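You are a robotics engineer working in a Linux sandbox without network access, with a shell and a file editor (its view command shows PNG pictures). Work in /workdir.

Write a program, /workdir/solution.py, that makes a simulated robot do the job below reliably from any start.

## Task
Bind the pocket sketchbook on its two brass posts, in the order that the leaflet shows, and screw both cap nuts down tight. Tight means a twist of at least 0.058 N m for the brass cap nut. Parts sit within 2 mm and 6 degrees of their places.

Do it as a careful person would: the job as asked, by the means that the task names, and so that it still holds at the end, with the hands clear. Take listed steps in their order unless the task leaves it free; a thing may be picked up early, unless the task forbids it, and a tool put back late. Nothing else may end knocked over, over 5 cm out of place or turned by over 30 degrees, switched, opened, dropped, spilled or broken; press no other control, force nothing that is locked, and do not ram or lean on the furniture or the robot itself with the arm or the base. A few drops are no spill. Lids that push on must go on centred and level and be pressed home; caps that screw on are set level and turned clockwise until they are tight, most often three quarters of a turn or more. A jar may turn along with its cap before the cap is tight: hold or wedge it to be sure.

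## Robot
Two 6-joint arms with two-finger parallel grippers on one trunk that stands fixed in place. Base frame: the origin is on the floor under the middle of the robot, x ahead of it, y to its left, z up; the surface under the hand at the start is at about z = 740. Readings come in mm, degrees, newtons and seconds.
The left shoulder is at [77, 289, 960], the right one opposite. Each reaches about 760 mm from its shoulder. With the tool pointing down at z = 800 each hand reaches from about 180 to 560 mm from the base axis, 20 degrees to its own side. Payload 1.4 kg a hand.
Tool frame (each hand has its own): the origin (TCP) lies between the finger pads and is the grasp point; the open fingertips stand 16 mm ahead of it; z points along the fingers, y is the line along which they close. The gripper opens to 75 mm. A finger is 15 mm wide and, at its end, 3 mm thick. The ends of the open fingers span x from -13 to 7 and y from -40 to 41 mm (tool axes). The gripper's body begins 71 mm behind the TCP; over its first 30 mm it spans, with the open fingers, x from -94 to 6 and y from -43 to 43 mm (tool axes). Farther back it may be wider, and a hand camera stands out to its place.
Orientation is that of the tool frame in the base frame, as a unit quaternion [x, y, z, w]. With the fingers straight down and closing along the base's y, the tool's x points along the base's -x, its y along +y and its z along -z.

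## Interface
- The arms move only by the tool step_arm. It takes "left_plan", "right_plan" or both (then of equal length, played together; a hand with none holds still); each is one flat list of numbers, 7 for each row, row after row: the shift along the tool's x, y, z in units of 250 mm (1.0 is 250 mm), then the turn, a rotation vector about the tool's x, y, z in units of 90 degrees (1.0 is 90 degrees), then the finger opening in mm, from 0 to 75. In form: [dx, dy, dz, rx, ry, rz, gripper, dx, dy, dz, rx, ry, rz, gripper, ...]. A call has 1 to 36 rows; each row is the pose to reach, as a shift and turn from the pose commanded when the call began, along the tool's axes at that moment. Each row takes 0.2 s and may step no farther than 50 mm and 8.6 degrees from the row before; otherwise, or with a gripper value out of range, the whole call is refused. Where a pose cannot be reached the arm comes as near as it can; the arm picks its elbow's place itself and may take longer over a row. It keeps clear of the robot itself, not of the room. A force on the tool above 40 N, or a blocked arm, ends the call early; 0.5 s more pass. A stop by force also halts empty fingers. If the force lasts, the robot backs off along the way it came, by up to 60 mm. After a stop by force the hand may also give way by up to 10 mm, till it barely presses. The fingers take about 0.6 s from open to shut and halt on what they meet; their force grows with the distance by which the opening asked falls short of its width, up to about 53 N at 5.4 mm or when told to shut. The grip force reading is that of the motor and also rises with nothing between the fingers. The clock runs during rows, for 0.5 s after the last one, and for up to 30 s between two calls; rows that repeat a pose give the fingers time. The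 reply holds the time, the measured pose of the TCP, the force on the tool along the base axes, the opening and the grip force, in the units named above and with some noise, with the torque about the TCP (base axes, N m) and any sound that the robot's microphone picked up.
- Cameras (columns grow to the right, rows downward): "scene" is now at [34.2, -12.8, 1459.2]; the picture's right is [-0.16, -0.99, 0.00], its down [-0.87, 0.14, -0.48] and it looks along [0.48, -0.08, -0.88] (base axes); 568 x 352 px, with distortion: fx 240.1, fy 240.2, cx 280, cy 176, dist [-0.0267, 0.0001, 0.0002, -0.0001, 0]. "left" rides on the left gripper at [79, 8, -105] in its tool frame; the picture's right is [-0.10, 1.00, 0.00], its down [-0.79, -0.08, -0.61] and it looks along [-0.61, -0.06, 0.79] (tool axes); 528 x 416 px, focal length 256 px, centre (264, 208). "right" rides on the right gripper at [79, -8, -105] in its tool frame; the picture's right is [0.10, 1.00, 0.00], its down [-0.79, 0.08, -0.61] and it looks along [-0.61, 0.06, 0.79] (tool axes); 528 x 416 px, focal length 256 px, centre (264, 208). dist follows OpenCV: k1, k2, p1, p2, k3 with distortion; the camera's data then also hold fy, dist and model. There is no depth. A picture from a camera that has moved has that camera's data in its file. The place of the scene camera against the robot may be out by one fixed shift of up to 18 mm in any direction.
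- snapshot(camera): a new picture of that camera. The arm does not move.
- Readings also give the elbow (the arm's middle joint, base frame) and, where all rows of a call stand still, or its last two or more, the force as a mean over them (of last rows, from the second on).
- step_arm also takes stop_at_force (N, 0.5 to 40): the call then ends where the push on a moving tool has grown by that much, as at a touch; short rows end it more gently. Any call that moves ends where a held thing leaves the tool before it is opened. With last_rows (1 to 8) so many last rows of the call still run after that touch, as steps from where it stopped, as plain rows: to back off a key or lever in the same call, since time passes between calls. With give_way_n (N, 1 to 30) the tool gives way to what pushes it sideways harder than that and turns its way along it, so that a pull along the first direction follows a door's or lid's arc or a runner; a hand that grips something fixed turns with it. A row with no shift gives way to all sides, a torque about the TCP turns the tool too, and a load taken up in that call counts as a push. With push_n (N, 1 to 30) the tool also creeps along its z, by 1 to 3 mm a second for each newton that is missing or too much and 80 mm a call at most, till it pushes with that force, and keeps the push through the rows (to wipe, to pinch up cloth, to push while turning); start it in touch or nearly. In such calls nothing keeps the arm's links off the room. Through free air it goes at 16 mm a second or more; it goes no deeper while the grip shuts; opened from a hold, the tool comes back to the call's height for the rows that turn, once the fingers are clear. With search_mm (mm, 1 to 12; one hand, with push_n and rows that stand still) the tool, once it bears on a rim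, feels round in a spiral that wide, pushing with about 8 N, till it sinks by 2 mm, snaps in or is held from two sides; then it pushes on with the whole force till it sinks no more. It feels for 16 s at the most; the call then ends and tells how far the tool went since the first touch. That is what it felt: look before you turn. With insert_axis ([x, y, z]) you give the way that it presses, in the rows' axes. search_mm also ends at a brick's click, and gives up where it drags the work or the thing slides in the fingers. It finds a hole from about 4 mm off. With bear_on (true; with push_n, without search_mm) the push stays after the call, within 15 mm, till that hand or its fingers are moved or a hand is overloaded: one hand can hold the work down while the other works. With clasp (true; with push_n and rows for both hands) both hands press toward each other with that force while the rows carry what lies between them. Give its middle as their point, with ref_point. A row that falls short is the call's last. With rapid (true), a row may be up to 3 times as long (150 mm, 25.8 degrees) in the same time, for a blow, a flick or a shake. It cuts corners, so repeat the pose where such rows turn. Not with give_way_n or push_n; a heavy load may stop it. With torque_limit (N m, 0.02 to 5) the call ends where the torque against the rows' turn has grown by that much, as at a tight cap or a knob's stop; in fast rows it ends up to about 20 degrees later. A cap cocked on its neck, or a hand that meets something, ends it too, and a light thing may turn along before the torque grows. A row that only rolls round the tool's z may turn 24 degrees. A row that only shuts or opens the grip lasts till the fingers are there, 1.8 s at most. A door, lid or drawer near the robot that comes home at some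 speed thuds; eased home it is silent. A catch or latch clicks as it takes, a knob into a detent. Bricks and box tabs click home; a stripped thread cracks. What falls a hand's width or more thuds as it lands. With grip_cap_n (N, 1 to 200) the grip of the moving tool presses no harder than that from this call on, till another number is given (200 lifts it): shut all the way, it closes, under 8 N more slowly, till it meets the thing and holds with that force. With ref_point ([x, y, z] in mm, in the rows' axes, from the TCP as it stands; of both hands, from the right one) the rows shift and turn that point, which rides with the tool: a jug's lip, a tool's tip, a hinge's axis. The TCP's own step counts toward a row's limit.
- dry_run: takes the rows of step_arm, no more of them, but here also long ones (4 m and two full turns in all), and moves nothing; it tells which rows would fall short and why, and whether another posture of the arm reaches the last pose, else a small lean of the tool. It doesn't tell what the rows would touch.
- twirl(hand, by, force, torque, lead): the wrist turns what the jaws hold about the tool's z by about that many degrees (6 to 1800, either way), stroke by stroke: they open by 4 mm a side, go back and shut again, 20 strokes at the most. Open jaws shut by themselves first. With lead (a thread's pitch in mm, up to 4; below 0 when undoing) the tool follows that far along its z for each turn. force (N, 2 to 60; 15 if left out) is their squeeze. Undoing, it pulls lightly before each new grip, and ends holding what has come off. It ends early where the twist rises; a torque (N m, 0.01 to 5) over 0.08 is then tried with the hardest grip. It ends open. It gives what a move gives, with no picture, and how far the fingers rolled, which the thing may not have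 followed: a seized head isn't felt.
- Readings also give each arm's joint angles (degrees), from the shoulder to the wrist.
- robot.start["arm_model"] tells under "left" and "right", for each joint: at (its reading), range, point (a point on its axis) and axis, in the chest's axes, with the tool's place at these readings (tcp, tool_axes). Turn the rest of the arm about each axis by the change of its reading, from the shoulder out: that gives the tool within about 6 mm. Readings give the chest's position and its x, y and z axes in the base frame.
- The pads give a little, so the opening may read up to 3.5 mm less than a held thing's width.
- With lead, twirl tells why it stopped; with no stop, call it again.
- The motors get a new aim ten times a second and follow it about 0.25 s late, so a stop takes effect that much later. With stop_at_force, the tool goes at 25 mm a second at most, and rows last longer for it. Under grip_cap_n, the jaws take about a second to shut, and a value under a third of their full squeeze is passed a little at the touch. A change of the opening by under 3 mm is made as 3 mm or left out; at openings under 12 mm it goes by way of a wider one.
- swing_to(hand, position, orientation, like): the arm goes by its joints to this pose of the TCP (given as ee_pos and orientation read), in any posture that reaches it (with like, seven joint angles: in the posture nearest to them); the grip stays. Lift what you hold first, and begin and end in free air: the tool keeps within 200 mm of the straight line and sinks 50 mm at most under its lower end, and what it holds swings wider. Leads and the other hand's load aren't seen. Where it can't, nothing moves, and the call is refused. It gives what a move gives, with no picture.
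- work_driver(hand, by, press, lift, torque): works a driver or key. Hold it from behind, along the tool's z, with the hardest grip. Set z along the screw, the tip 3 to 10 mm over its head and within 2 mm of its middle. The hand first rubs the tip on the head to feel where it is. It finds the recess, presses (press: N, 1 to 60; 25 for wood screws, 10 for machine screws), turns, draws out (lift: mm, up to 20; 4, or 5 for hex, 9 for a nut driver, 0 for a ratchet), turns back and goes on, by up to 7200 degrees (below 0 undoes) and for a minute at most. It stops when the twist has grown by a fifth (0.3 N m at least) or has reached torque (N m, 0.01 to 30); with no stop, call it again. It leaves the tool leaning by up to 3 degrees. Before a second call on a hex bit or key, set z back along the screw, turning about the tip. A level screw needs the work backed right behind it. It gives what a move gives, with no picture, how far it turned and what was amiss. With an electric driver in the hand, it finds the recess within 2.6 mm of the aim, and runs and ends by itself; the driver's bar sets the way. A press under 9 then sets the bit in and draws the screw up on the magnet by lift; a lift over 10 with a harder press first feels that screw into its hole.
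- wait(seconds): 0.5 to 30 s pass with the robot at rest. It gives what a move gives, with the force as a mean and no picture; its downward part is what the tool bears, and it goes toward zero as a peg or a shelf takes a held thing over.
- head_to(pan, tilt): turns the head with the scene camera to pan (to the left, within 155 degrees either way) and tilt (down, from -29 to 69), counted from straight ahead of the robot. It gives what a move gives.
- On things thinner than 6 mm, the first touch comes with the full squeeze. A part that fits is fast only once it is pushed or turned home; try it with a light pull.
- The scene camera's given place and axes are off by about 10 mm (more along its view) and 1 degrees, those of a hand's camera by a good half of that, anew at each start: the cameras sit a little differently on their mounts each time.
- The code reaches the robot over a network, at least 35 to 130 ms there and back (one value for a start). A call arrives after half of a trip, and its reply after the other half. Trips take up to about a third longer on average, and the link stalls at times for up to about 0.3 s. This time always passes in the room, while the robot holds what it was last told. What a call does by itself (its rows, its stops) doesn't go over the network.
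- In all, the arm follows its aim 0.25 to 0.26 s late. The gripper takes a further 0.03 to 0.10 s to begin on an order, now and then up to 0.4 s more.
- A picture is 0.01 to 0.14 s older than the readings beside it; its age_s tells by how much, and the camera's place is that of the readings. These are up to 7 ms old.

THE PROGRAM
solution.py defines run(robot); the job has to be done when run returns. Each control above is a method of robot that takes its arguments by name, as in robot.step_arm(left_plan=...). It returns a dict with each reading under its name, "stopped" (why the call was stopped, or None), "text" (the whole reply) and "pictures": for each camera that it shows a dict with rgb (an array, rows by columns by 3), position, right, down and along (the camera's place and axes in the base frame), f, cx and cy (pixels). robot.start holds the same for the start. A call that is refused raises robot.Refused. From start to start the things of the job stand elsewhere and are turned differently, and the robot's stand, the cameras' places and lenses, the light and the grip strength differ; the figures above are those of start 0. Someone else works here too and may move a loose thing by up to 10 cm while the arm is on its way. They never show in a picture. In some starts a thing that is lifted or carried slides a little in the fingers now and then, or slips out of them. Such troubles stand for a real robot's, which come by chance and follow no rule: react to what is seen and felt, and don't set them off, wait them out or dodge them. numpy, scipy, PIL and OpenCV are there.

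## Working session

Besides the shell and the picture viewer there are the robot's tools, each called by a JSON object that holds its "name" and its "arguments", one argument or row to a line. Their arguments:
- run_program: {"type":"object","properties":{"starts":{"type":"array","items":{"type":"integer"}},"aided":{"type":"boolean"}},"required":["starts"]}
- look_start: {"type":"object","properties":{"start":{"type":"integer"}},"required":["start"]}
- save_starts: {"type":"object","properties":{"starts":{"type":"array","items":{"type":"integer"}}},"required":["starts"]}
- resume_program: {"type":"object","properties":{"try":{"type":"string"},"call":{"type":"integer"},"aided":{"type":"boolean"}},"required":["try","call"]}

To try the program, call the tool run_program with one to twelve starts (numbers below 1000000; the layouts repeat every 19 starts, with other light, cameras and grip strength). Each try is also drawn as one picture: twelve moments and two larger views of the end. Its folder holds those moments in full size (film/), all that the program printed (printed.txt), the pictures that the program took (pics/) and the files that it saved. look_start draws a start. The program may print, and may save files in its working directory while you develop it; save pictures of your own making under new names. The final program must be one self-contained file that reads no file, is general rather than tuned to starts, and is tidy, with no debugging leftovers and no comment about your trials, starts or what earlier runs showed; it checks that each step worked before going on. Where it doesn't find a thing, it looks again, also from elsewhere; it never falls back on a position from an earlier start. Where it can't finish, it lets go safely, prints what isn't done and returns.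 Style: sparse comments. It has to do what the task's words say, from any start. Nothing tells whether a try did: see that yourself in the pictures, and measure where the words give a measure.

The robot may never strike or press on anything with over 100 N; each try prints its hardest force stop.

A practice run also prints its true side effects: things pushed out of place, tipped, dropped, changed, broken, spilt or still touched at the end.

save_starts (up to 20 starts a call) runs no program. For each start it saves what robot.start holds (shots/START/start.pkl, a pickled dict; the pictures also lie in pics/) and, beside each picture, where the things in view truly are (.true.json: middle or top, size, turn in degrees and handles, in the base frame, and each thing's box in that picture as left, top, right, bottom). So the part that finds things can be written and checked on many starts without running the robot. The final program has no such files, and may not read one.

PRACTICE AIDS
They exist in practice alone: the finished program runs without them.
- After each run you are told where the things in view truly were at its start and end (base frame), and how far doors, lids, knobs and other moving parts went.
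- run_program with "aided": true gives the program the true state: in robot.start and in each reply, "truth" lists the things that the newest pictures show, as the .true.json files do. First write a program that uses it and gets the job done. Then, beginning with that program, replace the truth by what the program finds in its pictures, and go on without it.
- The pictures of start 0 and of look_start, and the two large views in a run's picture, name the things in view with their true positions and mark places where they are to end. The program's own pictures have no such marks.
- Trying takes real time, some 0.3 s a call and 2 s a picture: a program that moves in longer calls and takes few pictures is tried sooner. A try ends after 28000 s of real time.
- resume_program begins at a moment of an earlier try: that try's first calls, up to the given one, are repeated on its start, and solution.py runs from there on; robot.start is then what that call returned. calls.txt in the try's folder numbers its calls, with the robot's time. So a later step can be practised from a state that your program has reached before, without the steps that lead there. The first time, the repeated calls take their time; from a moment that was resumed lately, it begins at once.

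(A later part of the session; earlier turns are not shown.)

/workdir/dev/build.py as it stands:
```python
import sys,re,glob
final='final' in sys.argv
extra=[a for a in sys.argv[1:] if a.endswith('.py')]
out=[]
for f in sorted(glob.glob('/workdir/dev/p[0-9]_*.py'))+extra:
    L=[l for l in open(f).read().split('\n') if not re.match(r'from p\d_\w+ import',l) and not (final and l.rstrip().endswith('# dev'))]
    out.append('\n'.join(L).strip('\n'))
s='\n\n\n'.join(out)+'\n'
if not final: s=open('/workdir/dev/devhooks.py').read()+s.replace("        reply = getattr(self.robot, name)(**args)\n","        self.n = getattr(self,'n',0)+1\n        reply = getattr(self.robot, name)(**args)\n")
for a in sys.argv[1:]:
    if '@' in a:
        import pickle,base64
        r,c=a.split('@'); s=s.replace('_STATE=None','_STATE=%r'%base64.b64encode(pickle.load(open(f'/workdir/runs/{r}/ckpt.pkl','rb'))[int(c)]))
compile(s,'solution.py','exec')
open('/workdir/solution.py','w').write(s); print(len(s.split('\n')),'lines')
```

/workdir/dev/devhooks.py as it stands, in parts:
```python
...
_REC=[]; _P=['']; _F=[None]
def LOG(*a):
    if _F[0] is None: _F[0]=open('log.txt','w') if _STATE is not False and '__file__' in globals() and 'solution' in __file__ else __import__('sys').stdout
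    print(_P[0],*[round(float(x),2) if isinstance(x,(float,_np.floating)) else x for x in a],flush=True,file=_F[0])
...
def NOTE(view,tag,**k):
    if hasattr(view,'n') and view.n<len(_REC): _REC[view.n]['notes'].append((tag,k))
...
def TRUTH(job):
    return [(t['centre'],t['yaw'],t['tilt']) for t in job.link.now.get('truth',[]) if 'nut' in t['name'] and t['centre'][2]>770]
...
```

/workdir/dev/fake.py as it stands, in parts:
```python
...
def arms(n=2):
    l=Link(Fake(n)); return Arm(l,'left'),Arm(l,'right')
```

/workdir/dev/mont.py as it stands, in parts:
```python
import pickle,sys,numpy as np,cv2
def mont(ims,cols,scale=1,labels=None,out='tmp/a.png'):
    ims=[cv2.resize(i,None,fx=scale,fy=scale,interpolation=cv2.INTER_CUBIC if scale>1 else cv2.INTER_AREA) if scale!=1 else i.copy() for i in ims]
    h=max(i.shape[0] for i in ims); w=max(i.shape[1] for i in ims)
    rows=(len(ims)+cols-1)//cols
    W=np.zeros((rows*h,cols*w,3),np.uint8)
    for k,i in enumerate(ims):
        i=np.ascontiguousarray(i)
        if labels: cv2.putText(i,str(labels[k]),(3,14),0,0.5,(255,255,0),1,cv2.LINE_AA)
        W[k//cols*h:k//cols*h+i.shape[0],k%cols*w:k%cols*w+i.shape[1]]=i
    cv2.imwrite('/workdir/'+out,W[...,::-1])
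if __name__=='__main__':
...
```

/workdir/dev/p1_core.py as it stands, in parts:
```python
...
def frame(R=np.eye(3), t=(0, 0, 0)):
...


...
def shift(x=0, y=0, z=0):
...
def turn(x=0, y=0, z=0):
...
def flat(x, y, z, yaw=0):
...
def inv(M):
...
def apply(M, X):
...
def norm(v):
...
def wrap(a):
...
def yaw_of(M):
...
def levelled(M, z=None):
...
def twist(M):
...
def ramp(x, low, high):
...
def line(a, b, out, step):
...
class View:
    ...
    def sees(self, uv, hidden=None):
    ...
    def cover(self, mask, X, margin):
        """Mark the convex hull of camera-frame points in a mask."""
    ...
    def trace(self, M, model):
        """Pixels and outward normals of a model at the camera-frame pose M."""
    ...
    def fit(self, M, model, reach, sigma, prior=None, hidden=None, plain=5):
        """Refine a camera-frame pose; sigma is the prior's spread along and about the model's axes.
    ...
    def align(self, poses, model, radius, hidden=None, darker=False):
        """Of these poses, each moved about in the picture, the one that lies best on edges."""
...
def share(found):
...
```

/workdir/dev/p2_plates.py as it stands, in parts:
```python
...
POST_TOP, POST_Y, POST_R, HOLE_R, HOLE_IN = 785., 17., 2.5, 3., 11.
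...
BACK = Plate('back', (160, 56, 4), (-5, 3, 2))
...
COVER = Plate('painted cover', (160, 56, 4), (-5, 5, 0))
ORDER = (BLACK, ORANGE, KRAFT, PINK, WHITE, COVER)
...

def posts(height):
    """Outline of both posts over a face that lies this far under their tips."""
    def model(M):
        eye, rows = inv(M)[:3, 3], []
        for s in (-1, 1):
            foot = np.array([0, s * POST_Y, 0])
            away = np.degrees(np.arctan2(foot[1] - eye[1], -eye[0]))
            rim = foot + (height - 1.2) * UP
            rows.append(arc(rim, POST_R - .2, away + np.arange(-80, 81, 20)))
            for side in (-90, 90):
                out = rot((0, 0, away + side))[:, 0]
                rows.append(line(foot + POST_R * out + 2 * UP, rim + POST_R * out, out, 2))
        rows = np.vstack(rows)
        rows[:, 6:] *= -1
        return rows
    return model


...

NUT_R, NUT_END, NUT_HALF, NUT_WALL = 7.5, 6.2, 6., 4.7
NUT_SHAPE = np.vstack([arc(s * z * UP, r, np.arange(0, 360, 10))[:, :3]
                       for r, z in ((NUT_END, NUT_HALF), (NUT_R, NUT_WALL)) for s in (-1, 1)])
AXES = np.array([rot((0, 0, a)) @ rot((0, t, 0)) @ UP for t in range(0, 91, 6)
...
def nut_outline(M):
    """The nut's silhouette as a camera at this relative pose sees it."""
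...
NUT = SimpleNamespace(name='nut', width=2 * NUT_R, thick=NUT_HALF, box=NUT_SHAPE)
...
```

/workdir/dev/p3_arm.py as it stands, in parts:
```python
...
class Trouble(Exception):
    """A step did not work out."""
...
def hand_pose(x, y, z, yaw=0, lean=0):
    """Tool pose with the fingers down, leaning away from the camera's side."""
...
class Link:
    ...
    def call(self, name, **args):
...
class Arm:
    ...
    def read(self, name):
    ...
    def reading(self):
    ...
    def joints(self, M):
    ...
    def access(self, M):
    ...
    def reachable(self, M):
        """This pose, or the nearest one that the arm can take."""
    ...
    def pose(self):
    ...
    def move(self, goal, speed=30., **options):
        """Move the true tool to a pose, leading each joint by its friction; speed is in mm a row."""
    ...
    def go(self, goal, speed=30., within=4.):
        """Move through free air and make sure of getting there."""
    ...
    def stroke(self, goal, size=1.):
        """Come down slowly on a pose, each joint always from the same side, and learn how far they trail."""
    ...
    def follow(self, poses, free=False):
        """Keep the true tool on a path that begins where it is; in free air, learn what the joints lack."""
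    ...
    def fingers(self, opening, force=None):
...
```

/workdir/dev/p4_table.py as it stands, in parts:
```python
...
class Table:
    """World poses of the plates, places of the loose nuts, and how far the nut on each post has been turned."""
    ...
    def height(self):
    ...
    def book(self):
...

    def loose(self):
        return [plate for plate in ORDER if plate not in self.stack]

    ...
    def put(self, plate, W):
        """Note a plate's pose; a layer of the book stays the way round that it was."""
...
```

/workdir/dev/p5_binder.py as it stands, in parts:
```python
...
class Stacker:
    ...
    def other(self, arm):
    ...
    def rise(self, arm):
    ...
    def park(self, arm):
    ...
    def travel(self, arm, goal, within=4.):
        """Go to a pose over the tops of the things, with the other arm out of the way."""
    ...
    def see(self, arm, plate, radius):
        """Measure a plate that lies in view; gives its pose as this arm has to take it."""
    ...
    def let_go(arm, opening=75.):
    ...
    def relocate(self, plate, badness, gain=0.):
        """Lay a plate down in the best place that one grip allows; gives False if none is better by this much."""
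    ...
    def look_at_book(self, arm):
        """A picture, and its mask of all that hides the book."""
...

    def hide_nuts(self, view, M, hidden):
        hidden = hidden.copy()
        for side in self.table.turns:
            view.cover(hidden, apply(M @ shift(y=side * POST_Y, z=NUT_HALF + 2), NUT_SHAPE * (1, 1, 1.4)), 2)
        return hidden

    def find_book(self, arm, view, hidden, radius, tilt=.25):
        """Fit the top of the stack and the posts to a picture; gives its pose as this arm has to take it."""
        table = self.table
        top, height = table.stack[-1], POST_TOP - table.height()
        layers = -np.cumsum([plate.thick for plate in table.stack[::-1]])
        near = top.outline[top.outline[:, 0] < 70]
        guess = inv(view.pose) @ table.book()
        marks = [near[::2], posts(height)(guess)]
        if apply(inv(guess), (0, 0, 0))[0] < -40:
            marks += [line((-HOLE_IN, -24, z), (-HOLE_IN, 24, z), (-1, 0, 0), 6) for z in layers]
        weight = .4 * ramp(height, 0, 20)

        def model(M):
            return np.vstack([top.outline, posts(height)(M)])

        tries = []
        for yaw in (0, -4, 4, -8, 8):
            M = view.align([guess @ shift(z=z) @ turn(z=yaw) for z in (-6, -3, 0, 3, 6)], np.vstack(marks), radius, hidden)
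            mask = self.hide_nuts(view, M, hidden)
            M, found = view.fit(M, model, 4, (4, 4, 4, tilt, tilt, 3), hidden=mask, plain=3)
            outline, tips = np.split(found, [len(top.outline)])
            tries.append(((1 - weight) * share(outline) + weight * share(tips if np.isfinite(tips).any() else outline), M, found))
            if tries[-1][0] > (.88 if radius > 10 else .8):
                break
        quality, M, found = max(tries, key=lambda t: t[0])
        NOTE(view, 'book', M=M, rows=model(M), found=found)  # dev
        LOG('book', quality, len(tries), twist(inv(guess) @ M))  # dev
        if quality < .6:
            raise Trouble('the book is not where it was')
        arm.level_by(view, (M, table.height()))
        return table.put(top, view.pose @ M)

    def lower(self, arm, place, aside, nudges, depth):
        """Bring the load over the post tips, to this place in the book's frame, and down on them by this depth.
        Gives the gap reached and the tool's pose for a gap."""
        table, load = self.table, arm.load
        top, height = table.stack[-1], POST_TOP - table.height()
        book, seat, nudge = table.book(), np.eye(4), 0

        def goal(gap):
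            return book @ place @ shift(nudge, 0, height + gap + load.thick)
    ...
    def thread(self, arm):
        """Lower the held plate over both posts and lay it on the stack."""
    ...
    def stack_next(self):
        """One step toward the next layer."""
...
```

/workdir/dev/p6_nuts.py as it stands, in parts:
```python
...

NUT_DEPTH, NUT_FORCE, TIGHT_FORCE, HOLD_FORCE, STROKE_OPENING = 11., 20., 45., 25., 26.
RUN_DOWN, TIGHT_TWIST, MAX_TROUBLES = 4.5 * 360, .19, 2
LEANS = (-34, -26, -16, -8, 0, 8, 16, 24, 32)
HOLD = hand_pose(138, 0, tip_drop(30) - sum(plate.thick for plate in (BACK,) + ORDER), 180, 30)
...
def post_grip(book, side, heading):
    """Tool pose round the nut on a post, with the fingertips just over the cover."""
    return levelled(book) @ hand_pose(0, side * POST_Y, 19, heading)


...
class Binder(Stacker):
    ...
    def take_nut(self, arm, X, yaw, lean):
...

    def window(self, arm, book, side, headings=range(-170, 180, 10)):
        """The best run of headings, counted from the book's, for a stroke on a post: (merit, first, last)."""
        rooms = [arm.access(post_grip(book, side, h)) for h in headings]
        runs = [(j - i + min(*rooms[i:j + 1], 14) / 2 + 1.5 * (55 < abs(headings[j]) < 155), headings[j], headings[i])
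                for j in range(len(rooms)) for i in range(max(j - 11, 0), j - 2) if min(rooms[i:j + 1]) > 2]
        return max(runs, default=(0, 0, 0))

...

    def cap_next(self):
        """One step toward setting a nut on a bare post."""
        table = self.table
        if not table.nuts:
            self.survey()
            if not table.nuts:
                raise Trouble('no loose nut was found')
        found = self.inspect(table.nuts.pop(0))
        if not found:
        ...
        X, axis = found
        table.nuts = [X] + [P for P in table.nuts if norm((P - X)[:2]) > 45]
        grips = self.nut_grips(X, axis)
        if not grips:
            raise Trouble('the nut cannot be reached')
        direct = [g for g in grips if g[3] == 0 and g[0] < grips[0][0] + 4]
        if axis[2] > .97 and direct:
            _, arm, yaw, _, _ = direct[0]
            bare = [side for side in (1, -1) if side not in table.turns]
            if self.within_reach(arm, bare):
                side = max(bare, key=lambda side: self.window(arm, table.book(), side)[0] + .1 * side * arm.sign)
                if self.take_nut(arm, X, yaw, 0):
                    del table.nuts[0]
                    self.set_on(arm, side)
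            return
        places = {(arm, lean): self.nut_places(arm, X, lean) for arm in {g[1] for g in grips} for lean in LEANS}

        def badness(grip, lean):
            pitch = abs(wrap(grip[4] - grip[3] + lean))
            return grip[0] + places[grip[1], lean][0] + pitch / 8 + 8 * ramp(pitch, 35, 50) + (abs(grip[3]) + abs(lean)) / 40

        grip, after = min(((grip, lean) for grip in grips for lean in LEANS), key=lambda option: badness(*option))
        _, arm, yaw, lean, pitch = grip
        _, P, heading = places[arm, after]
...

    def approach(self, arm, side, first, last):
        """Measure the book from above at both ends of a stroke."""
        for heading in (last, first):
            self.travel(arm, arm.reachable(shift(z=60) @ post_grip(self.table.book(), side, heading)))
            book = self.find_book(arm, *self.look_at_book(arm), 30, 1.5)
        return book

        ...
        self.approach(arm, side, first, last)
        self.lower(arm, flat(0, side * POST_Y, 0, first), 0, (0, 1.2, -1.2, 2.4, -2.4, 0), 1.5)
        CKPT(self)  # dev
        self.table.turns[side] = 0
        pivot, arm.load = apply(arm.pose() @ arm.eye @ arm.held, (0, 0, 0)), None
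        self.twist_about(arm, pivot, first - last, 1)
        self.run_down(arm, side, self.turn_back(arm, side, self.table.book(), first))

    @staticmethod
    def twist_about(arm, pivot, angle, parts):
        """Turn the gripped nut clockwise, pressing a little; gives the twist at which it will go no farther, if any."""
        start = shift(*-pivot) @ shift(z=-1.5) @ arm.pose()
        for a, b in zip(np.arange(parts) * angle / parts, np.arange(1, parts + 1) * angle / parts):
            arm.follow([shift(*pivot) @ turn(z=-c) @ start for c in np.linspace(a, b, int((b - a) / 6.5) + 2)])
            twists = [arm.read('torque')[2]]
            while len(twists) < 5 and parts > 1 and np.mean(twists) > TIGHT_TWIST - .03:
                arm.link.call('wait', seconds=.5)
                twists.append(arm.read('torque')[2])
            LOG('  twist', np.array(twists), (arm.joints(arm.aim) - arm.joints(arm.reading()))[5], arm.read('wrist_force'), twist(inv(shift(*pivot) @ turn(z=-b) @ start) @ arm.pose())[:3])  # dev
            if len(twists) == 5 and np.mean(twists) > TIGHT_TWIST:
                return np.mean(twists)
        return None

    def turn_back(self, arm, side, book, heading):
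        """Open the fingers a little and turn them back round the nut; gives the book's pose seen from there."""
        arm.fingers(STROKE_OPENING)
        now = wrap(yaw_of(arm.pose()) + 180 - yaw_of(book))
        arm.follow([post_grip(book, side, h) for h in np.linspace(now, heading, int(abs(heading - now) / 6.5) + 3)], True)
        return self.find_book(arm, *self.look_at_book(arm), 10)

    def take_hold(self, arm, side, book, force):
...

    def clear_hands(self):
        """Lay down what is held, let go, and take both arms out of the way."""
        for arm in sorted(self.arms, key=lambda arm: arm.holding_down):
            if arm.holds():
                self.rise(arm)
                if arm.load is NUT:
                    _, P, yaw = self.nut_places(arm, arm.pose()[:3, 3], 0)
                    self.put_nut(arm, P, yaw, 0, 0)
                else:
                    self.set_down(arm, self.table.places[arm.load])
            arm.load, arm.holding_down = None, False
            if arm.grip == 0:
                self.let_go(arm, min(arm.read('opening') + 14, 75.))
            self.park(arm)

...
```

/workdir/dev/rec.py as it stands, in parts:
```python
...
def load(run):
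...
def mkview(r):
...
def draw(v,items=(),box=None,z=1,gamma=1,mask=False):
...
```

View /workdir/tmp/a.png

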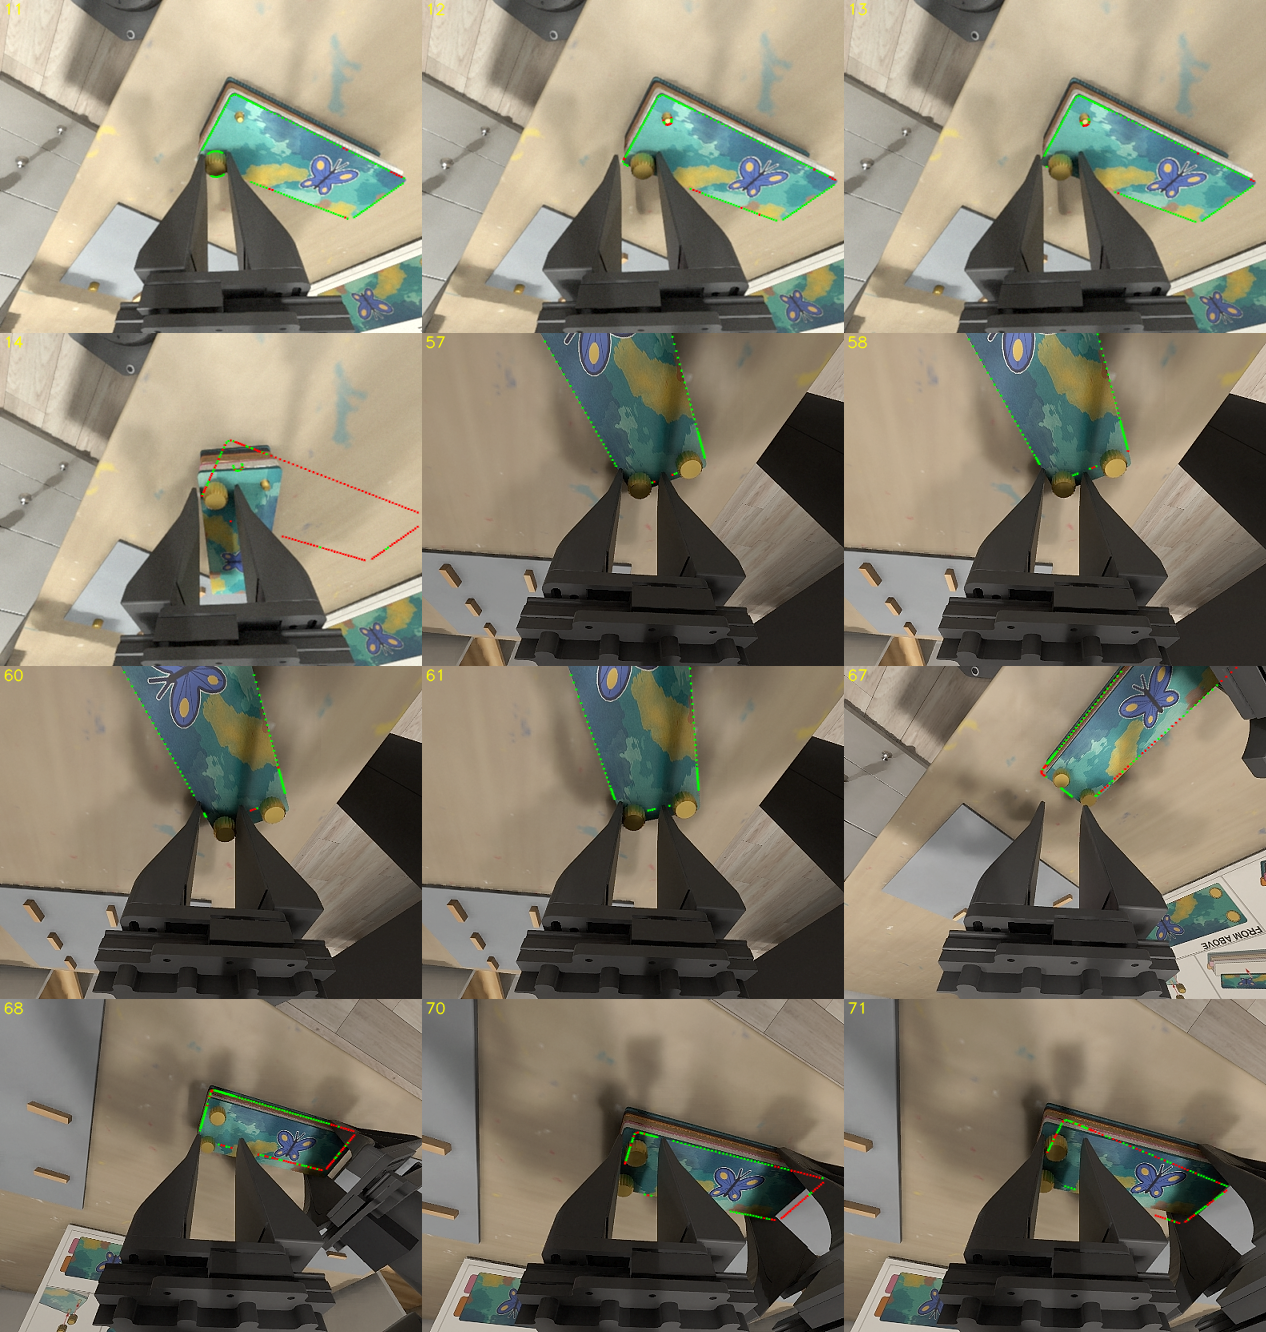

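```bash
cd /workdir; cp dev/p5_binder.py dev/old/p5_b.py; cp dev/p6_nuts.py dev/old/p6_b.py; python3 - <<'E'
import re
def sub(f,a,b):
    s=open(f).read(); assert s.count(a)==1,(f,a,s.count(a)); open(f,'w').write(s.replace(a,b))
sub('dev/p2_plates.py','''def posts(height):
    """Outline of both posts over a face that lies this far under their tips."""
    def model(M):
        eye, rows = inv(M)[:3, 3], []
        for s in (-1, 1):''','''def posts(height, sides=(-1, 1)):
    """Outline of the posts over a face that lies this far under their tips."""
    def model(M):
        eye, rows = inv(M)[:3, 3], [np.zeros((0, 9))]
        for s in sides:''')
sub('dev/p2_plates.py','NUT_R, NUT_END, NUT_HALF, NUT_WALL = 7.5, 6.2, 6., 4.7\n','NUT_R, NUT_END, NUT_HALF, NUT_WALL = 7.5, 6.2, 6., 4.7\nNUT_START, PITCH = 10.8, .8\n')
sub('dev/p4_table.py','''    def loose(self):''','''    def bare(self):
        return [side for side in (1, -1) if side not in self.turns]

    def nut(self, side):
        """Where the nut on a post should be by now, in the book's frame."""
        sunk = np.inf if side in self.tight else PITCH * self.turns[side] / 360
        return np.array([0, side * POST_Y, max(NUT_START - sunk, NUT_HALF)])

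    def heads(self, M):
        """Outline of what stands over the book at this camera-frame pose: bare posts and nuts."""
        nuts = [nut_outline(M @ shift(*X)) + np.r_[X, [0] * 6] for X in map(self.nut, self.turns)]
        return np.vstack([posts(POST_TOP - self.height(), self.bare())(M)] + nuts)

    def loose(self):''')
s=open('dev/p5_binder.py').read()
a=s.index('    def hide_nuts('); b=s.index('    def lower(')
s=s[:a]+'''    def hide_nuts(self, view, M, hidden):
        hidden = hidden.copy()
        for side in self.table.turns:
            view.cover(hidden, apply(M, self.table.nut(side) + NUT_SHAPE), 3)
        return hidden

    def find_book(self, arm, view, hidden, radius, tilt=.25):
        """Fit the top of the stack and its posts or nuts to a picture; gives its pose as this arm has to take it."""
        table = self.table
        top = table.stack[-1]
        outline = top.outline[top.outline[:, 0] < (100 if self.other(arm).holding_down else 200)]
        guess = inv(view.pose) @ table.book()
        marks = [outline[outline[:, 0] < 70][::2], table.heads(guess)]
        if inv(guess)[0, 3] < -40:
            layers = -np.cumsum([plate.thick for plate in table.stack[::-1]])
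            marks += [line((-HOLE_IN, -24, z), (-HOLE_IN, 24, z), (-1, 0, 0), 6) for z in layers]
        weight = .3 if table.turns else .4 * ramp(POST_TOP - table.height(), 0, 20)
        tries = []
        for yaw in (0, -4, 4, -8, 8):
            poses = [guess @ shift(z=z) @ turn(z=yaw) for z in (-6, -3, 0, 3, 6)]
            M = view.align(poses, np.vstack(marks), radius, hidden)
            rows = outline[view.sees(view.trace(M, outline)[0], self.hide_nuts(view, M, 0 * hidden))]
            M, found = view.fit(M, lambda N: np.vstack([rows, table.heads(N)]), 4, (4, 4, 4, tilt, tilt, 3),
                                hidden=hidden, plain=3)
            edges, tips = np.split(found, [len(rows)])
            tries.append(((1 - weight) * share(edges) + weight * share(tips if np.isfinite(tips).any() else edges), M))
            tries[-1] += (np.vstack([rows, table.heads(M)]), found, share(edges), share(tips))  # dev
            if tries[-1][0] > (.88 if radius > 10 else .8):
                break
        quality, M = max(tries, key=lambda t: t[0])[:2]
        _t = max(tries, key=lambda t: t[0]); NOTE(view, 'book', M=M, rows=_t[2], found=_t[3])  # dev
        LOG('book', quality, _t[4], _t[5], len(tries), twist(inv(guess) @ M))  # dev
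        if quality < .6:
            raise Trouble('the book is not where it was')
        if quality > .72:
            arm.level_by(view, (M, table.height()))
        return table.put(top, view.pose @ M)

'''+s[b:]
open('dev/p5_binder.py','w').write(s)
E
cat dev/fake.py | head -30
cat > dev/t_book.py <<'E'
from rec import *
import base64,builtins,types
R=load('028_start2'); CK=pickle.load(open('/workdir/runs/028_start2/ckpt.pkl','rb'))
class A:
    holding_down=False
    def level_by(s,*a): pass
ims=[];idx=[]
for ck,ids,hold,turns in ((403,(54,57,58,60),False,{-1:1600,1:100}),(458,(67,68,69,70,71),True,{-1:1600,1:200}),(502,(82,83,84,85,88),True,{-1:1600,1:200})):
  for i in ids:
    T,_,J,n=pickle.loads(CK[ck]); P={p.name:p for p in (BACK,)+ORDER}
    job=Stacker.__new__(Stacker); job.table=Table(); T['stack']=[P[k] for k in T['stack']]; T['places']={P[k]:W for k,W in T['places'].items()}; vars(job.table).update(T)
    job.table.turns=turns; job.arms=[A(),A()]; job.arms[0].holding_down=hold
    v=mkview(R[i]); v.n=0; devhooks._REC[:]=[dict(notes=[])]; devhooks._P[0]=str(i)
    try: job.find_book(job.arms[1],v,v.hidden,30,1.5)
    except Trouble as e: print(e)
    ims.append(draw(v,[(k['M'],k['rows'],k.get('found')) for t,k in devhooks._REC[0]['notes']],(180,0,528,260),1.1,.8)); idx.append(i)
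mont(ims,4,1,idx)
E
cd dev; python3 t_book.py
```

```text
from rec import *
class Fake:
    def __init__(s,n=2): s.start=pickle.load(open(f'/workdir/shots/{n}/start.pkl','rb'))
def arms(n=2):
    l=Link(Fake(n)); return Arm(l,'left'),Arm(l,'right')
54 book 0.97 1.0 0.9 1 [-1.46 -0.41  0.8  -1.35  0.45  0.77]
57 book 0.95 0.97 0.92 1 [ 0.9  -0.16  0.25 -1.29  0.14  0.4 ]
58 book 0.98 1.0 0.95 1 [-1.48 -1.13  0.63 -2.04 -0.39  1.29]
60 book 0.99 1.0 0.95 1 [ 1.   -0.33  0.49 -2.39  0.1   1.07]
67 book 0.89 0.86 0.98 1 [ 1.52 -2.2  -2.29 -1.34  1.3  -2.31]
68 book 0.98 1.0 0.92 1 [ 2.96  0.06 -2.38 -1.2  -0.33 -2.73]
69 book 0.95 0.94 0.97 2 [ 1.61  0.26  1.29 -0.03 -0.9  -2.78]
70 book 0.87 0.89 0.81 5 [ 1.4   0.41  3.75  0.04 -0.65 -2.89]
71 book 0.84 0.79 0.96 5 [ 2.11  1.64  0.44 -0.27 -1.05 -2.84]
82 book 0.95 0.96 0.94 1 [-1.95 -0.53 -2.33 -0.12  1.14 -2.25]
83 book 0.98 1.0 0.95 1 [ 2.27  1.84  0.82 -0.7  -0.49 -2.33]
84 book 0.97 0.97 0.98 2 [ 0.46  1.03  0.63 -0.55 -0.53 -2.62]
85 book 0.95 0.95 0.94 2 [ 0.5   0.44  0.96 -0.89 -0.92 -2.54]
88 book 0.94 0.93 0.96 2 [ 0.08  0.21  1.34 -0.85 -0.35 -2.73]
```

View /workdir/tmp/a.png

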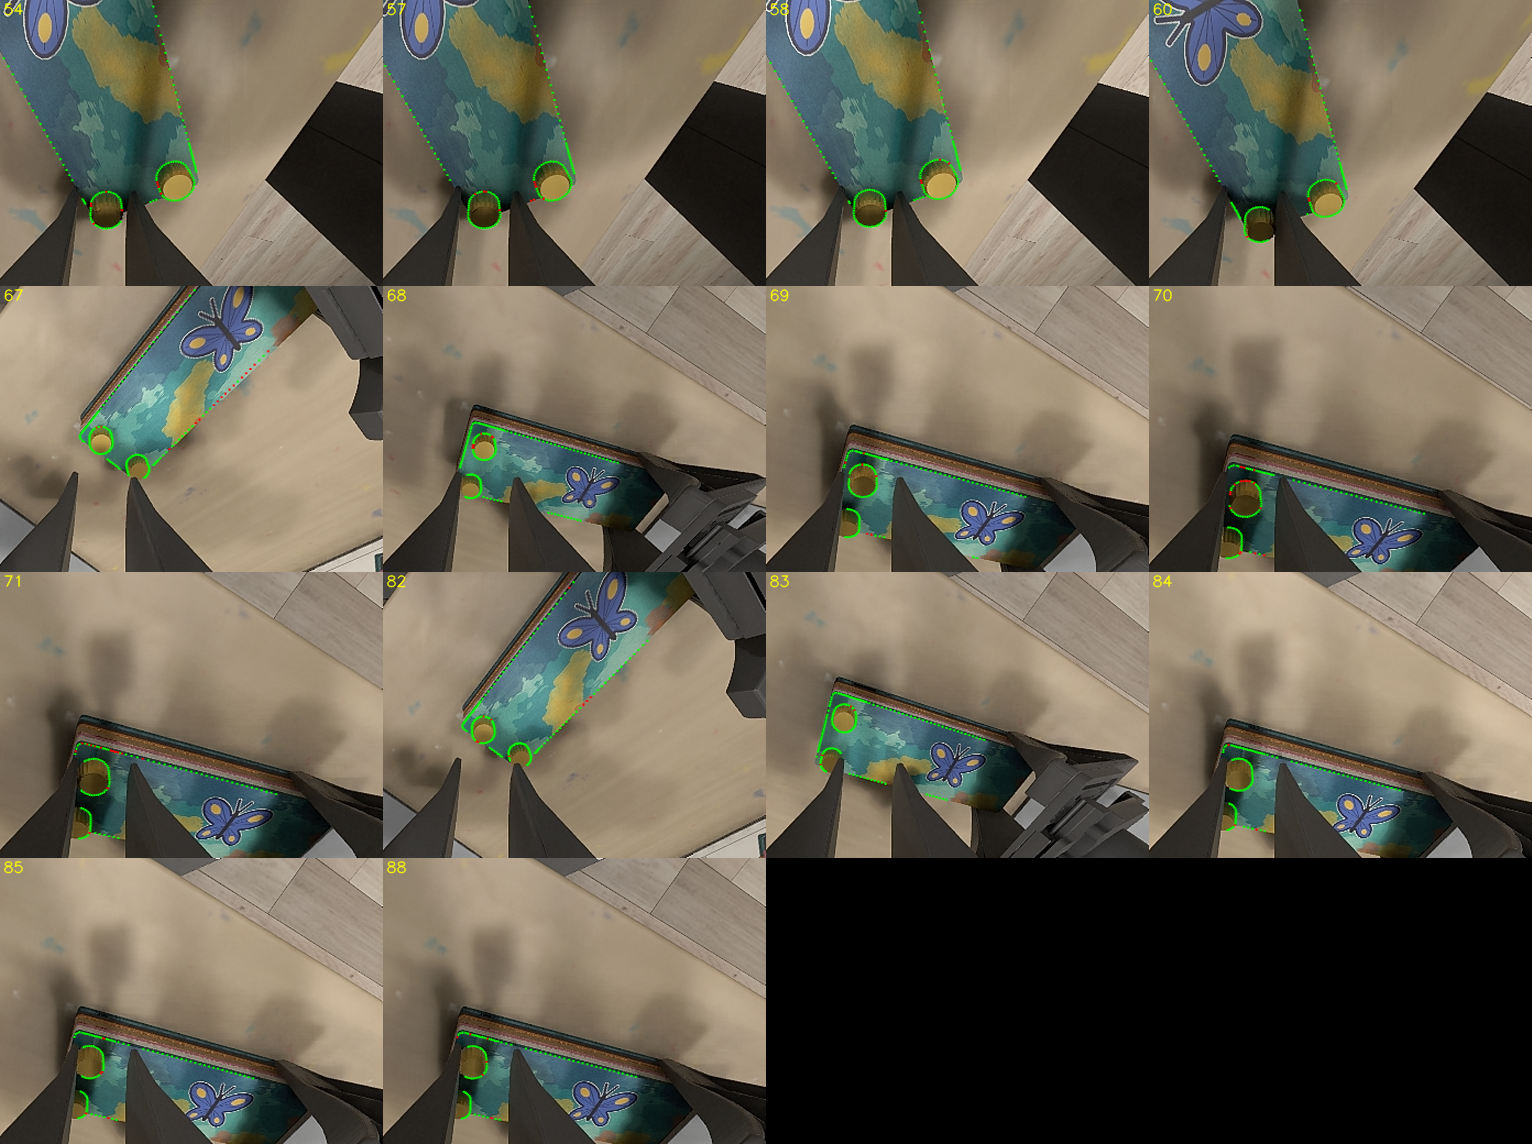

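```bash
cd /workdir; python3 - <<'E'
s=open('dev/p6_nuts.py').read()
def sub(a,b):
    global s
    assert s.count(a)==1,(a,s.count(a)); s=s.replace(a,b)
def between(a,b,new):
    global s
    i=s.index(a); j=s.index(b,i); s=s[:i]+new+s[j:]
sub('''NUT_DEPTH, NUT_FORCE, TIGHT_FORCE, HOLD_FORCE, STROKE_OPENING = 11., 20., 45., 25., 26.
RUN_DOWN, TIGHT_TWIST, MAX_TROUBLES = 4.5 * 360, .19, 2
''','''NUT_FORCE, TIGHT_FORCE, HOLD_FORCE = 20., 45., 25.
NUT_DEPTH, OVER_COVER, STROKE, STROKE_OPENING = 11., 19.5, 70, 26.
# The twist that counts as tight is well over the 0.058 N m asked for, as the reading includes friction.
TIGHT_TWIST = .19
MAX_TROUBLES = 2
''')
sub('hand_pose(0, side * POST_Y, 19, heading)','hand_pose(0, side * POST_Y, OVER_COVER, heading)')
between('    def window(','    def cap_next(','''    @staticmethod
    def stroke_room(arm, book, side, heading):
        return min(arm.access(post_grip(book, side, heading - k * STROKE)) for k in (0, .5, 1))

    def best_post(self, arm):
        """The bare post and the heading, counted from the book's, with the most room and the best view, or None."""
        options = []
        for side in self.table.bare():
            for heading in range(-170, 180, 10):
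                room = self.stroke_room(arm, self.table.book(), side, heading)
                if room > 4:
                    options.append((min(room, 14) - abs(abs(heading) - 100) / 12 + side * arm.sign, side, heading))
        return max(options)[1:] if options else None

''')
between('''            bare = [side for side''','''        places = {(arm, lean)''','''            post = self.best_post(arm)
            if not post and not self.relocate(BACK, self.book_badness, 1):
                raise Trouble('the posts cannot be reached')
            if post and self.take_nut(arm, X, yaw, 0):
                del table.nuts[0]
                self.set_on(arm, *post)
            return
''')
between('    def approach(','    def clear_hands(','''    def approach(self, arm, side, heading):
        """Measure the book from above at both ends of a stroke."""
        for h in (heading - STROKE, heading):
            self.travel(arm, arm.reachable(shift(z=60) @ post_grip(self.table.book(), side, h)))
            book = self.find_book(arm, *self.look_at_book(arm), 30, 1.5)
        return book

    def set_on(self, arm, side, heading):
        """Set the held nut on a post and start it on the thread."""
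        self.approach(arm, side, heading)
        self.lower(arm, flat(0, side * POST_Y, 0, heading), 0, (0, 1.2, -1.2, 2.4, -2.4, 0), 1.5)
        self.table.turns[side] = 0
        pivot, arm.load = apply(arm.pose() @ arm.eye @ arm.held, (0, 0, 0)), None
        self.twist_about(arm, side, pivot, 1)
        self.let_go(arm, STROKE_OPENING)
        arm.fingers(75.)
        self.see(arm, COVER, 24)

    def twist_about(self, arm, side, pivot, parts):
        """Turn the gripped nut clockwise by a stroke, pressing a little; gives the twist if it has become tight."""
        start, step = shift(*-pivot) @ shift(z=-1.5) @ arm.pose(), STROKE / parts
        for k in range(parts):
            angles = step * np.linspace(k, k + 1, int(step / 6.5) + 2)
            arm.follow([shift(*pivot) @ turn(z=-a) @ start for a in angles])
            self.table.turns[side] += step
            twists = [arm.read('torque')[2]]
            while len(twists) < 5 and parts > 1 and np.mean(twists) > TIGHT_TWIST - .03:
                arm.link.call('wait', seconds=.5)
                twists.append(arm.read('torque')[2])
            LOG('  twist', np.array(twists), (arm.joints(arm.aim) - arm.joints(arm.reading()))[5], arm.read('wrist_force'), twist(inv(shift(*pivot) @ turn(z=-angles[-1]) @ start) @ arm.pose())[:3])  # dev
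            if len(twists) == 5 and np.mean(twists) > TIGHT_TWIST:
                return np.mean(twists)
        return None

    def turn_back(self, arm, side, book, heading):
        """Open the fingers a little and turn them back round the nut; gives the book's pose seen from there."""
        arm.fingers(STROKE_OPENING)
        now = wrap(yaw_of(arm.pose()) + 180 - yaw_of(book))
        headings = np.linspace(now, heading, int(abs(heading - now) / 6.5) + 3)
        arm.follow([post_grip(book, side, h) for h in headings], True)
        return self.find_book(arm, *self.look_at_book(arm), 10)

    def take_hold(self, arm, side, book, heading, force):
        """Shut the fingers on the nut between them; gives a point of its axis."""
        for _ in range(4):
            x, y, z = apply(inv(arm.pose()), apply(book, (0, side * POST_Y, 0)))
            LOG('  post in tool', x, y, z)  # dev
            if abs(x) < 2.5 and abs(y) < 2.5 and abs(z - OVER_COVER) < 2:
                break
            arm.move(post_grip(book, side, heading), 4)
            book = self.find_book(arm, *self.look_at_book(arm), 10)
        else:
            raise Trouble('the fingers do not get round the nut')
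        if abs(arm.fingers(0., force) - NUT.width) > 3:
            del self.table.turns[side]
            raise Trouble('the nut is not on its post')
        return apply(arm.pose(), (x, 0, NUT_DEPTH))

    def screw_down(self, arm, side, heading):
        """Turn a nut, stroke by stroke, till it is tight on the cover."""
        table, reached = self.table, None
        arm.grip = STROKE_OPENING
        book = self.approach(arm, side, heading)
        for height in (22, 0):
            arm.move(shift(z=height) @ post_grip(book, side, heading), 6)
            book = self.find_book(arm, *self.look_at_book(arm), 10)
        limit = table.turns[side] + 9 * 360
        while not reached:
            if table.turns[side] > limit:
                raise Trouble('the nut does not get tight')
            nearly_down = table.nut(side)[2] < NUT_HALF + .6
            pivot = self.take_hold(arm, side, book, heading, TIGHT_FORCE if nearly_down else NUT_FORCE)
            reached = self.twist_about(arm, side, pivot, 5 if nearly_down else 1)
            book = self.turn_back(arm, side, book, heading)
            LOG('turns', side, table.turns[side], book[:3, 3], yaw_of(book), TRUTH(self))  # dev
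        arm.go(shift(z=25) @ arm.pose(), 8)
        if self.nut_gap(arm, side) > 2.5:
            raise Trouble('the nut has jammed above the cover')
        print(f'A nut is down on the cover and tight at {reached:.2f} N m.')
        table.tight.add(side)
        self.rise(arm)

    def nut_gap(self, arm, side):
        view, hidden = self.look_at_book(arm)
        seated = inv(view.pose) @ self.find_book(arm, view, hidden, 10) @ shift(0, side * POST_Y, NUT_HALF)
        fits = [view.fit(seated @ shift(z=z), nut_outline, 3, (.3, .3, 3, .3, .3, .1), plain=3) for z in (0, 2, 4)]
        M, found = max(fits, key=lambda f: share(f[1]))
        NOTE(view, 'nut', M=M, rows=nut_outline(M), found=found)  # dev
        LOG('nut gap', share(found), (inv(seated) @ M)[:3, 3])  # dev
        return (inv(seated) @ M)[2, 3]

    def roles(self, W):
        """For the book at this pose: (badness, the arm that turns, its heading). The other clamps the far end."""
        book = levelled(W, self.table.height())
        arm, heading = (self.arms[1], 150) if yaw_of(book) > 0 else (self.arms[0], -80)
        if abs(abs(yaw_of(book)) - 95) > 40:
            return 99, arm, heading
        room = min(self.other(arm).access(book @ HOLD), *(self.stroke_room(arm, book, s, heading) for s in (1, -1)))
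        return max(20 - room, 0) + norm((book - self.table.book())[:2, 3]) / 100, arm, heading

    def clamp(self, holder):
        """Square the layers and hold the book by its far end."""
        book, holder.grip = self.table.book(), 75.
        for back, radius in ((90, 30), (50, 8)):
            self.travel(holder, holder.reachable(book @ HOLD @ shift(z=-back)))
            book = self.see(holder, COVER, radius)
        holder.go(book @ HOLD @ shift(z=-12), 15, 3)
        holder.move(book @ HOLD, 4)
        width = holder.fingers(0., HOLD_FORCE)
        LOG('clamp', width, twist(inv(book @ HOLD) @ holder.pose()), holder.read('wrist_force'))  # dev
        if abs(width - COVER.width + .5) > 2.5:
            raise Trouble('the layers could not be squared')
        holder.holding_down = True

    def tighten(self):
        """One step toward two tight nuts."""
        table = self.table
        badness, arm, heading = self.roles(table.places[BACK])
        if badness > 14:
            if not self.relocate(BACK, lambda W: self.roles(W)[0], 1):
                raise Trouble('there is no place to hold the book')
            return
        holder = self.other(arm)
        self.park(arm)
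        self.clamp(holder)
        for side in {1, -1} - table.tight:
            self.screw_down(arm, side, heading)
        self.park(arm)
        holder.holding_down = False
        self.let_go(holder)

    def next_step(self):
        if self.table.loose():
            self.stack_next()
        elif self.table.bare():
            self.cap_next()
        else:
            self.tighten()

''')
open('dev/p6_nuts.py','w').write(s)
E
python3 dev/build.py 015_start2@218
```

```text
1765 lines
```

{"name": "resume_program", "arguments": {
  "try": "015_start2",
  "call": 218,
  "aided": true
}}

```text
start 2: the program ran to its end; ended at 521 s after 94 calls; force stops 0; side effects: pocket cover is still touched; pocket nut1 is still touched; picture: runs/029_start2/film.png
truly, at the start (base frame, mm): sketchbook back middle [397.0, 15.0, 762.0], turned 14.0 degrees; black page block middle [481.0, -365.0, 759.0], turned 0.0 degrees; orange divider middle [481.0, 310.0, 756.0], turned 9.0 degrees; kraft page block middle [462.0, 393.0, 759.0], turned 9.0 degrees; pink divider middle [486.0, -280.0, 756.0], turned 0.0 degrees; white page block middle [484.0, -195.0, 759.0], turned 180.0 degrees; painted cover middle [491.0, 226.0, 757.0], turned 9.0 degrees; brass cap nut middle [370.0, 283.0, 752.0], turned 169.0 degrees; brass cap nut middle [352.0, -369.0, 752.0], turned -145.0 degrees; pages board middle [452.0, -280.0, 747.0], turned -90.0 degrees; cover board middle [448.0, 305.0, 747.0], turned -81.0 degrees
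truly, at the end (base frame, mm): sketchbook back middle [315.0, 160.0, 768.0], turned 121.0 degrees; black page block middle [316.0, 161.0, 754.0], turned 121.0 degrees; orange divider middle [313.0, 165.0, 760.0], turned 120.0 degrees; kraft page block middle [317.0, 160.0, 765.0], turned 120.0 degrees; pink divider middle [313.0, 164.0, 771.0], turned 121.0 degrees; white page block middle [315.0, 158.0, 776.0], turned 122.0 degrees; painted cover middle [315.0, 160.0, 782.0], turned 121.0 degrees; brass cap nut middle [336.0, 91.0, 789.0], turned -156.0 degrees; brass cap nut middle [352.0, -369.0, 752.0], turned -145.0 degrees; cover board middle [448.0, 305.0, 747.0], turned -81.0 degrees; pages board middle [452.0, -280.0, 747.0], turned -90.0 degrees; binding leaflet middle [743.0, 38.0, 873.0], turned -88.0 degrees
Starting over from a new look: the book is not where it was.
Starting over from a new look: the left arm does not reach its goal.
Starting over from a new look: the left arm does not reach its goal.
The hands could not be cleared: the left arm does not reach its goal.
Not done: 2 of the 2 nuts not tight.
```

```bash
cd /workdir; grep -v "  level" runs/029_start2/log.txt | cut -c1-200 | tail -40; python3 dev/rec.py 029_start2 4 0.7 9-16
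```

```text
p14 c260 held nut 0.95 19 [ 0.   -0.06 11.38]
p14 c260 book 0.72 0.75 0.54 5 [-3.31 -4.57  2.32  0.05  0.08  3.04]
p15 c262 held nut 0.95 19 [ 0.18  0.08 11.14]
p15 c262 track 0.53 131 [ 0.91 -3.99  0.11  1.91] E [-2.66 -1.08  4.08  0.04 -0.21 -1.93] [1.0, -0.8, -0.6]
p16 c264 held nut 1.0 18 [ 0.4   0.13 10.94]
p16 c264 track 0.48 126 [-0.43 -1.44  0.22  1.23] E [-2.66 -0.21  4.07 -0.19  0.17 -1.21] [-0.8, 1.5, 0.2]
p17 c266 held nut 1.0 19 [ 0.69  0.12 10.65]
p17 c266 track 0.48 130 [-0.17 -2.53 -0.04  1.25] E [-2.69 -0.23  4.06 -0.14  0.13 -1.28] [0.6, -1.4, -0.7]
p18 c268 held nut 1.0 19 [ 0.87  0.11 10.5 ]
p18 c268 track 0.47 129 [ 0.2  -2.29 -0.29  1.51] E [-2.87 -0.21  4.35  0.01  0.06 -1.7 ] [-0.1, 1.7, -0.4]
p19 c270 held nut 1.0 19 [ 0.98  0.12 10.53]
p19 c270 track 0.47 129 [ 2.51 -3.48  0.07  2.13] E [-2.72 -1.2   4.14  0.19  0.01 -2.23] [0.3, -0.9, -0.3]
p20 c272 held nut 1.0 19 [ 1.06  0.04 10.5 ]
p20 c272 track 0.38 125 [2.84 1.66 0.59 0.7 ] E [ 1.82 -1.27  3.73  0.26  0.13 -0.75] [0.0, 1.3, -0.4]
p21 c274 held nut 0.94 18 [ 0.83 -0.   10.39]
p21 c274 track 0.73 114 [ 0.58  1.26 -0.22  1.99] E [-1.14 -0.92 -0.15  0.49  0.69 -2.61] [-0.8, 0.7, 2.1]
p22 c277 held nut 1.0 19 [ 1.02  0.04 10.47]
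p22 c277 book 0.75 0.76 0.67 5 [-0.25 -3.46  7.9  -0.05  0.81  6.09]
p23 c279 held nut 1.0 19 [ 1.02 -0.08 10.41]
p23 c279 track 0.34 127 [-0.88 -0.98 -0.94  0.12] E [-2.06  0.39  3.18  0.18  0.49 -0.08] [0.0, 0.8, -0.8]
p24 c281 held nut 1.0 19 [ 1.03 -0.13 10.5 ]
p24 c281 track 0.36 124 [ 0.46  3.65 -0.19  0.16] E [ 3.15  0.04  2.78  0.16  0.28 -0.15] [0.7, -1.0, -1.4]
p25 c283 held nut 1.0 19 [ 1.02 -0.07 10.47]
p25 c283 track 0.39 122 [ 0.38  3.87  0.04 -0.04] E [ 3.74 -0.15  2.36  0.07  0.24  0.12] [0.1, -0.5, -1.7]
p26 c285 held nut 1.0 19 [ 1.08 -0.04 10.48]
p26 c285 track 0.41 123 [ 0.19  3.22 -0.36  0.48] E [ 3.51  0.02  3.16  0.07  0.   -0.68] [1.5, -0.3, -1.0]
p27 c287 held nut 1.0 19 [ 1.1  -0.12 10.49]
p27 c287 track 0.4 122 [0.18 4.01 0.44 0.14] E [ 3.1  -0.22  2.73 -0.03  0.32 -0.17] [0.9, 0.1, -2.1]
p28 c289 held nut 0.95 19 [ 1.11 -0.17 10.5 ]
p28 c289 track 0.4 129 [-0.79 -1.78  0.23  0.28] E [-2.67  0.27  3.7  -0.14  0.3  -0.5 ] [-1.6, 1.9, -1.7]
p29 c291 held nut 1.0 19 [ 1.12 -0.12 10.64]
p29 c291 track 0.33 116 [ 0.47  0.34 -0.07 -0.2 ] E [ 1.21 -0.87 -1.02  0.08 -0.39 -0.31] [0.1, -0.4, 0.6]
p30 c294 held nut 0.94 18 [ 1.19 -0.1  10.7 ]
p30 c294 book 0.53 0.58 0.23 5 [ 1.44  1.27 -3.12 -0.05  0.03  7.5 ]
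p30 c294 TROUBLE the book is not where it was
p30 c294 find_book < lower < set_on < cap_next < next_step < run
p30 c294 TROUBLE the left arm does not reach its goal
p30 c294 go < travel < put_nut < clear_hands < run
p30 c294 TROUBLE the left arm does not reach its goal
p30 c294 go < travel < put_nut < clear_hands < run
```

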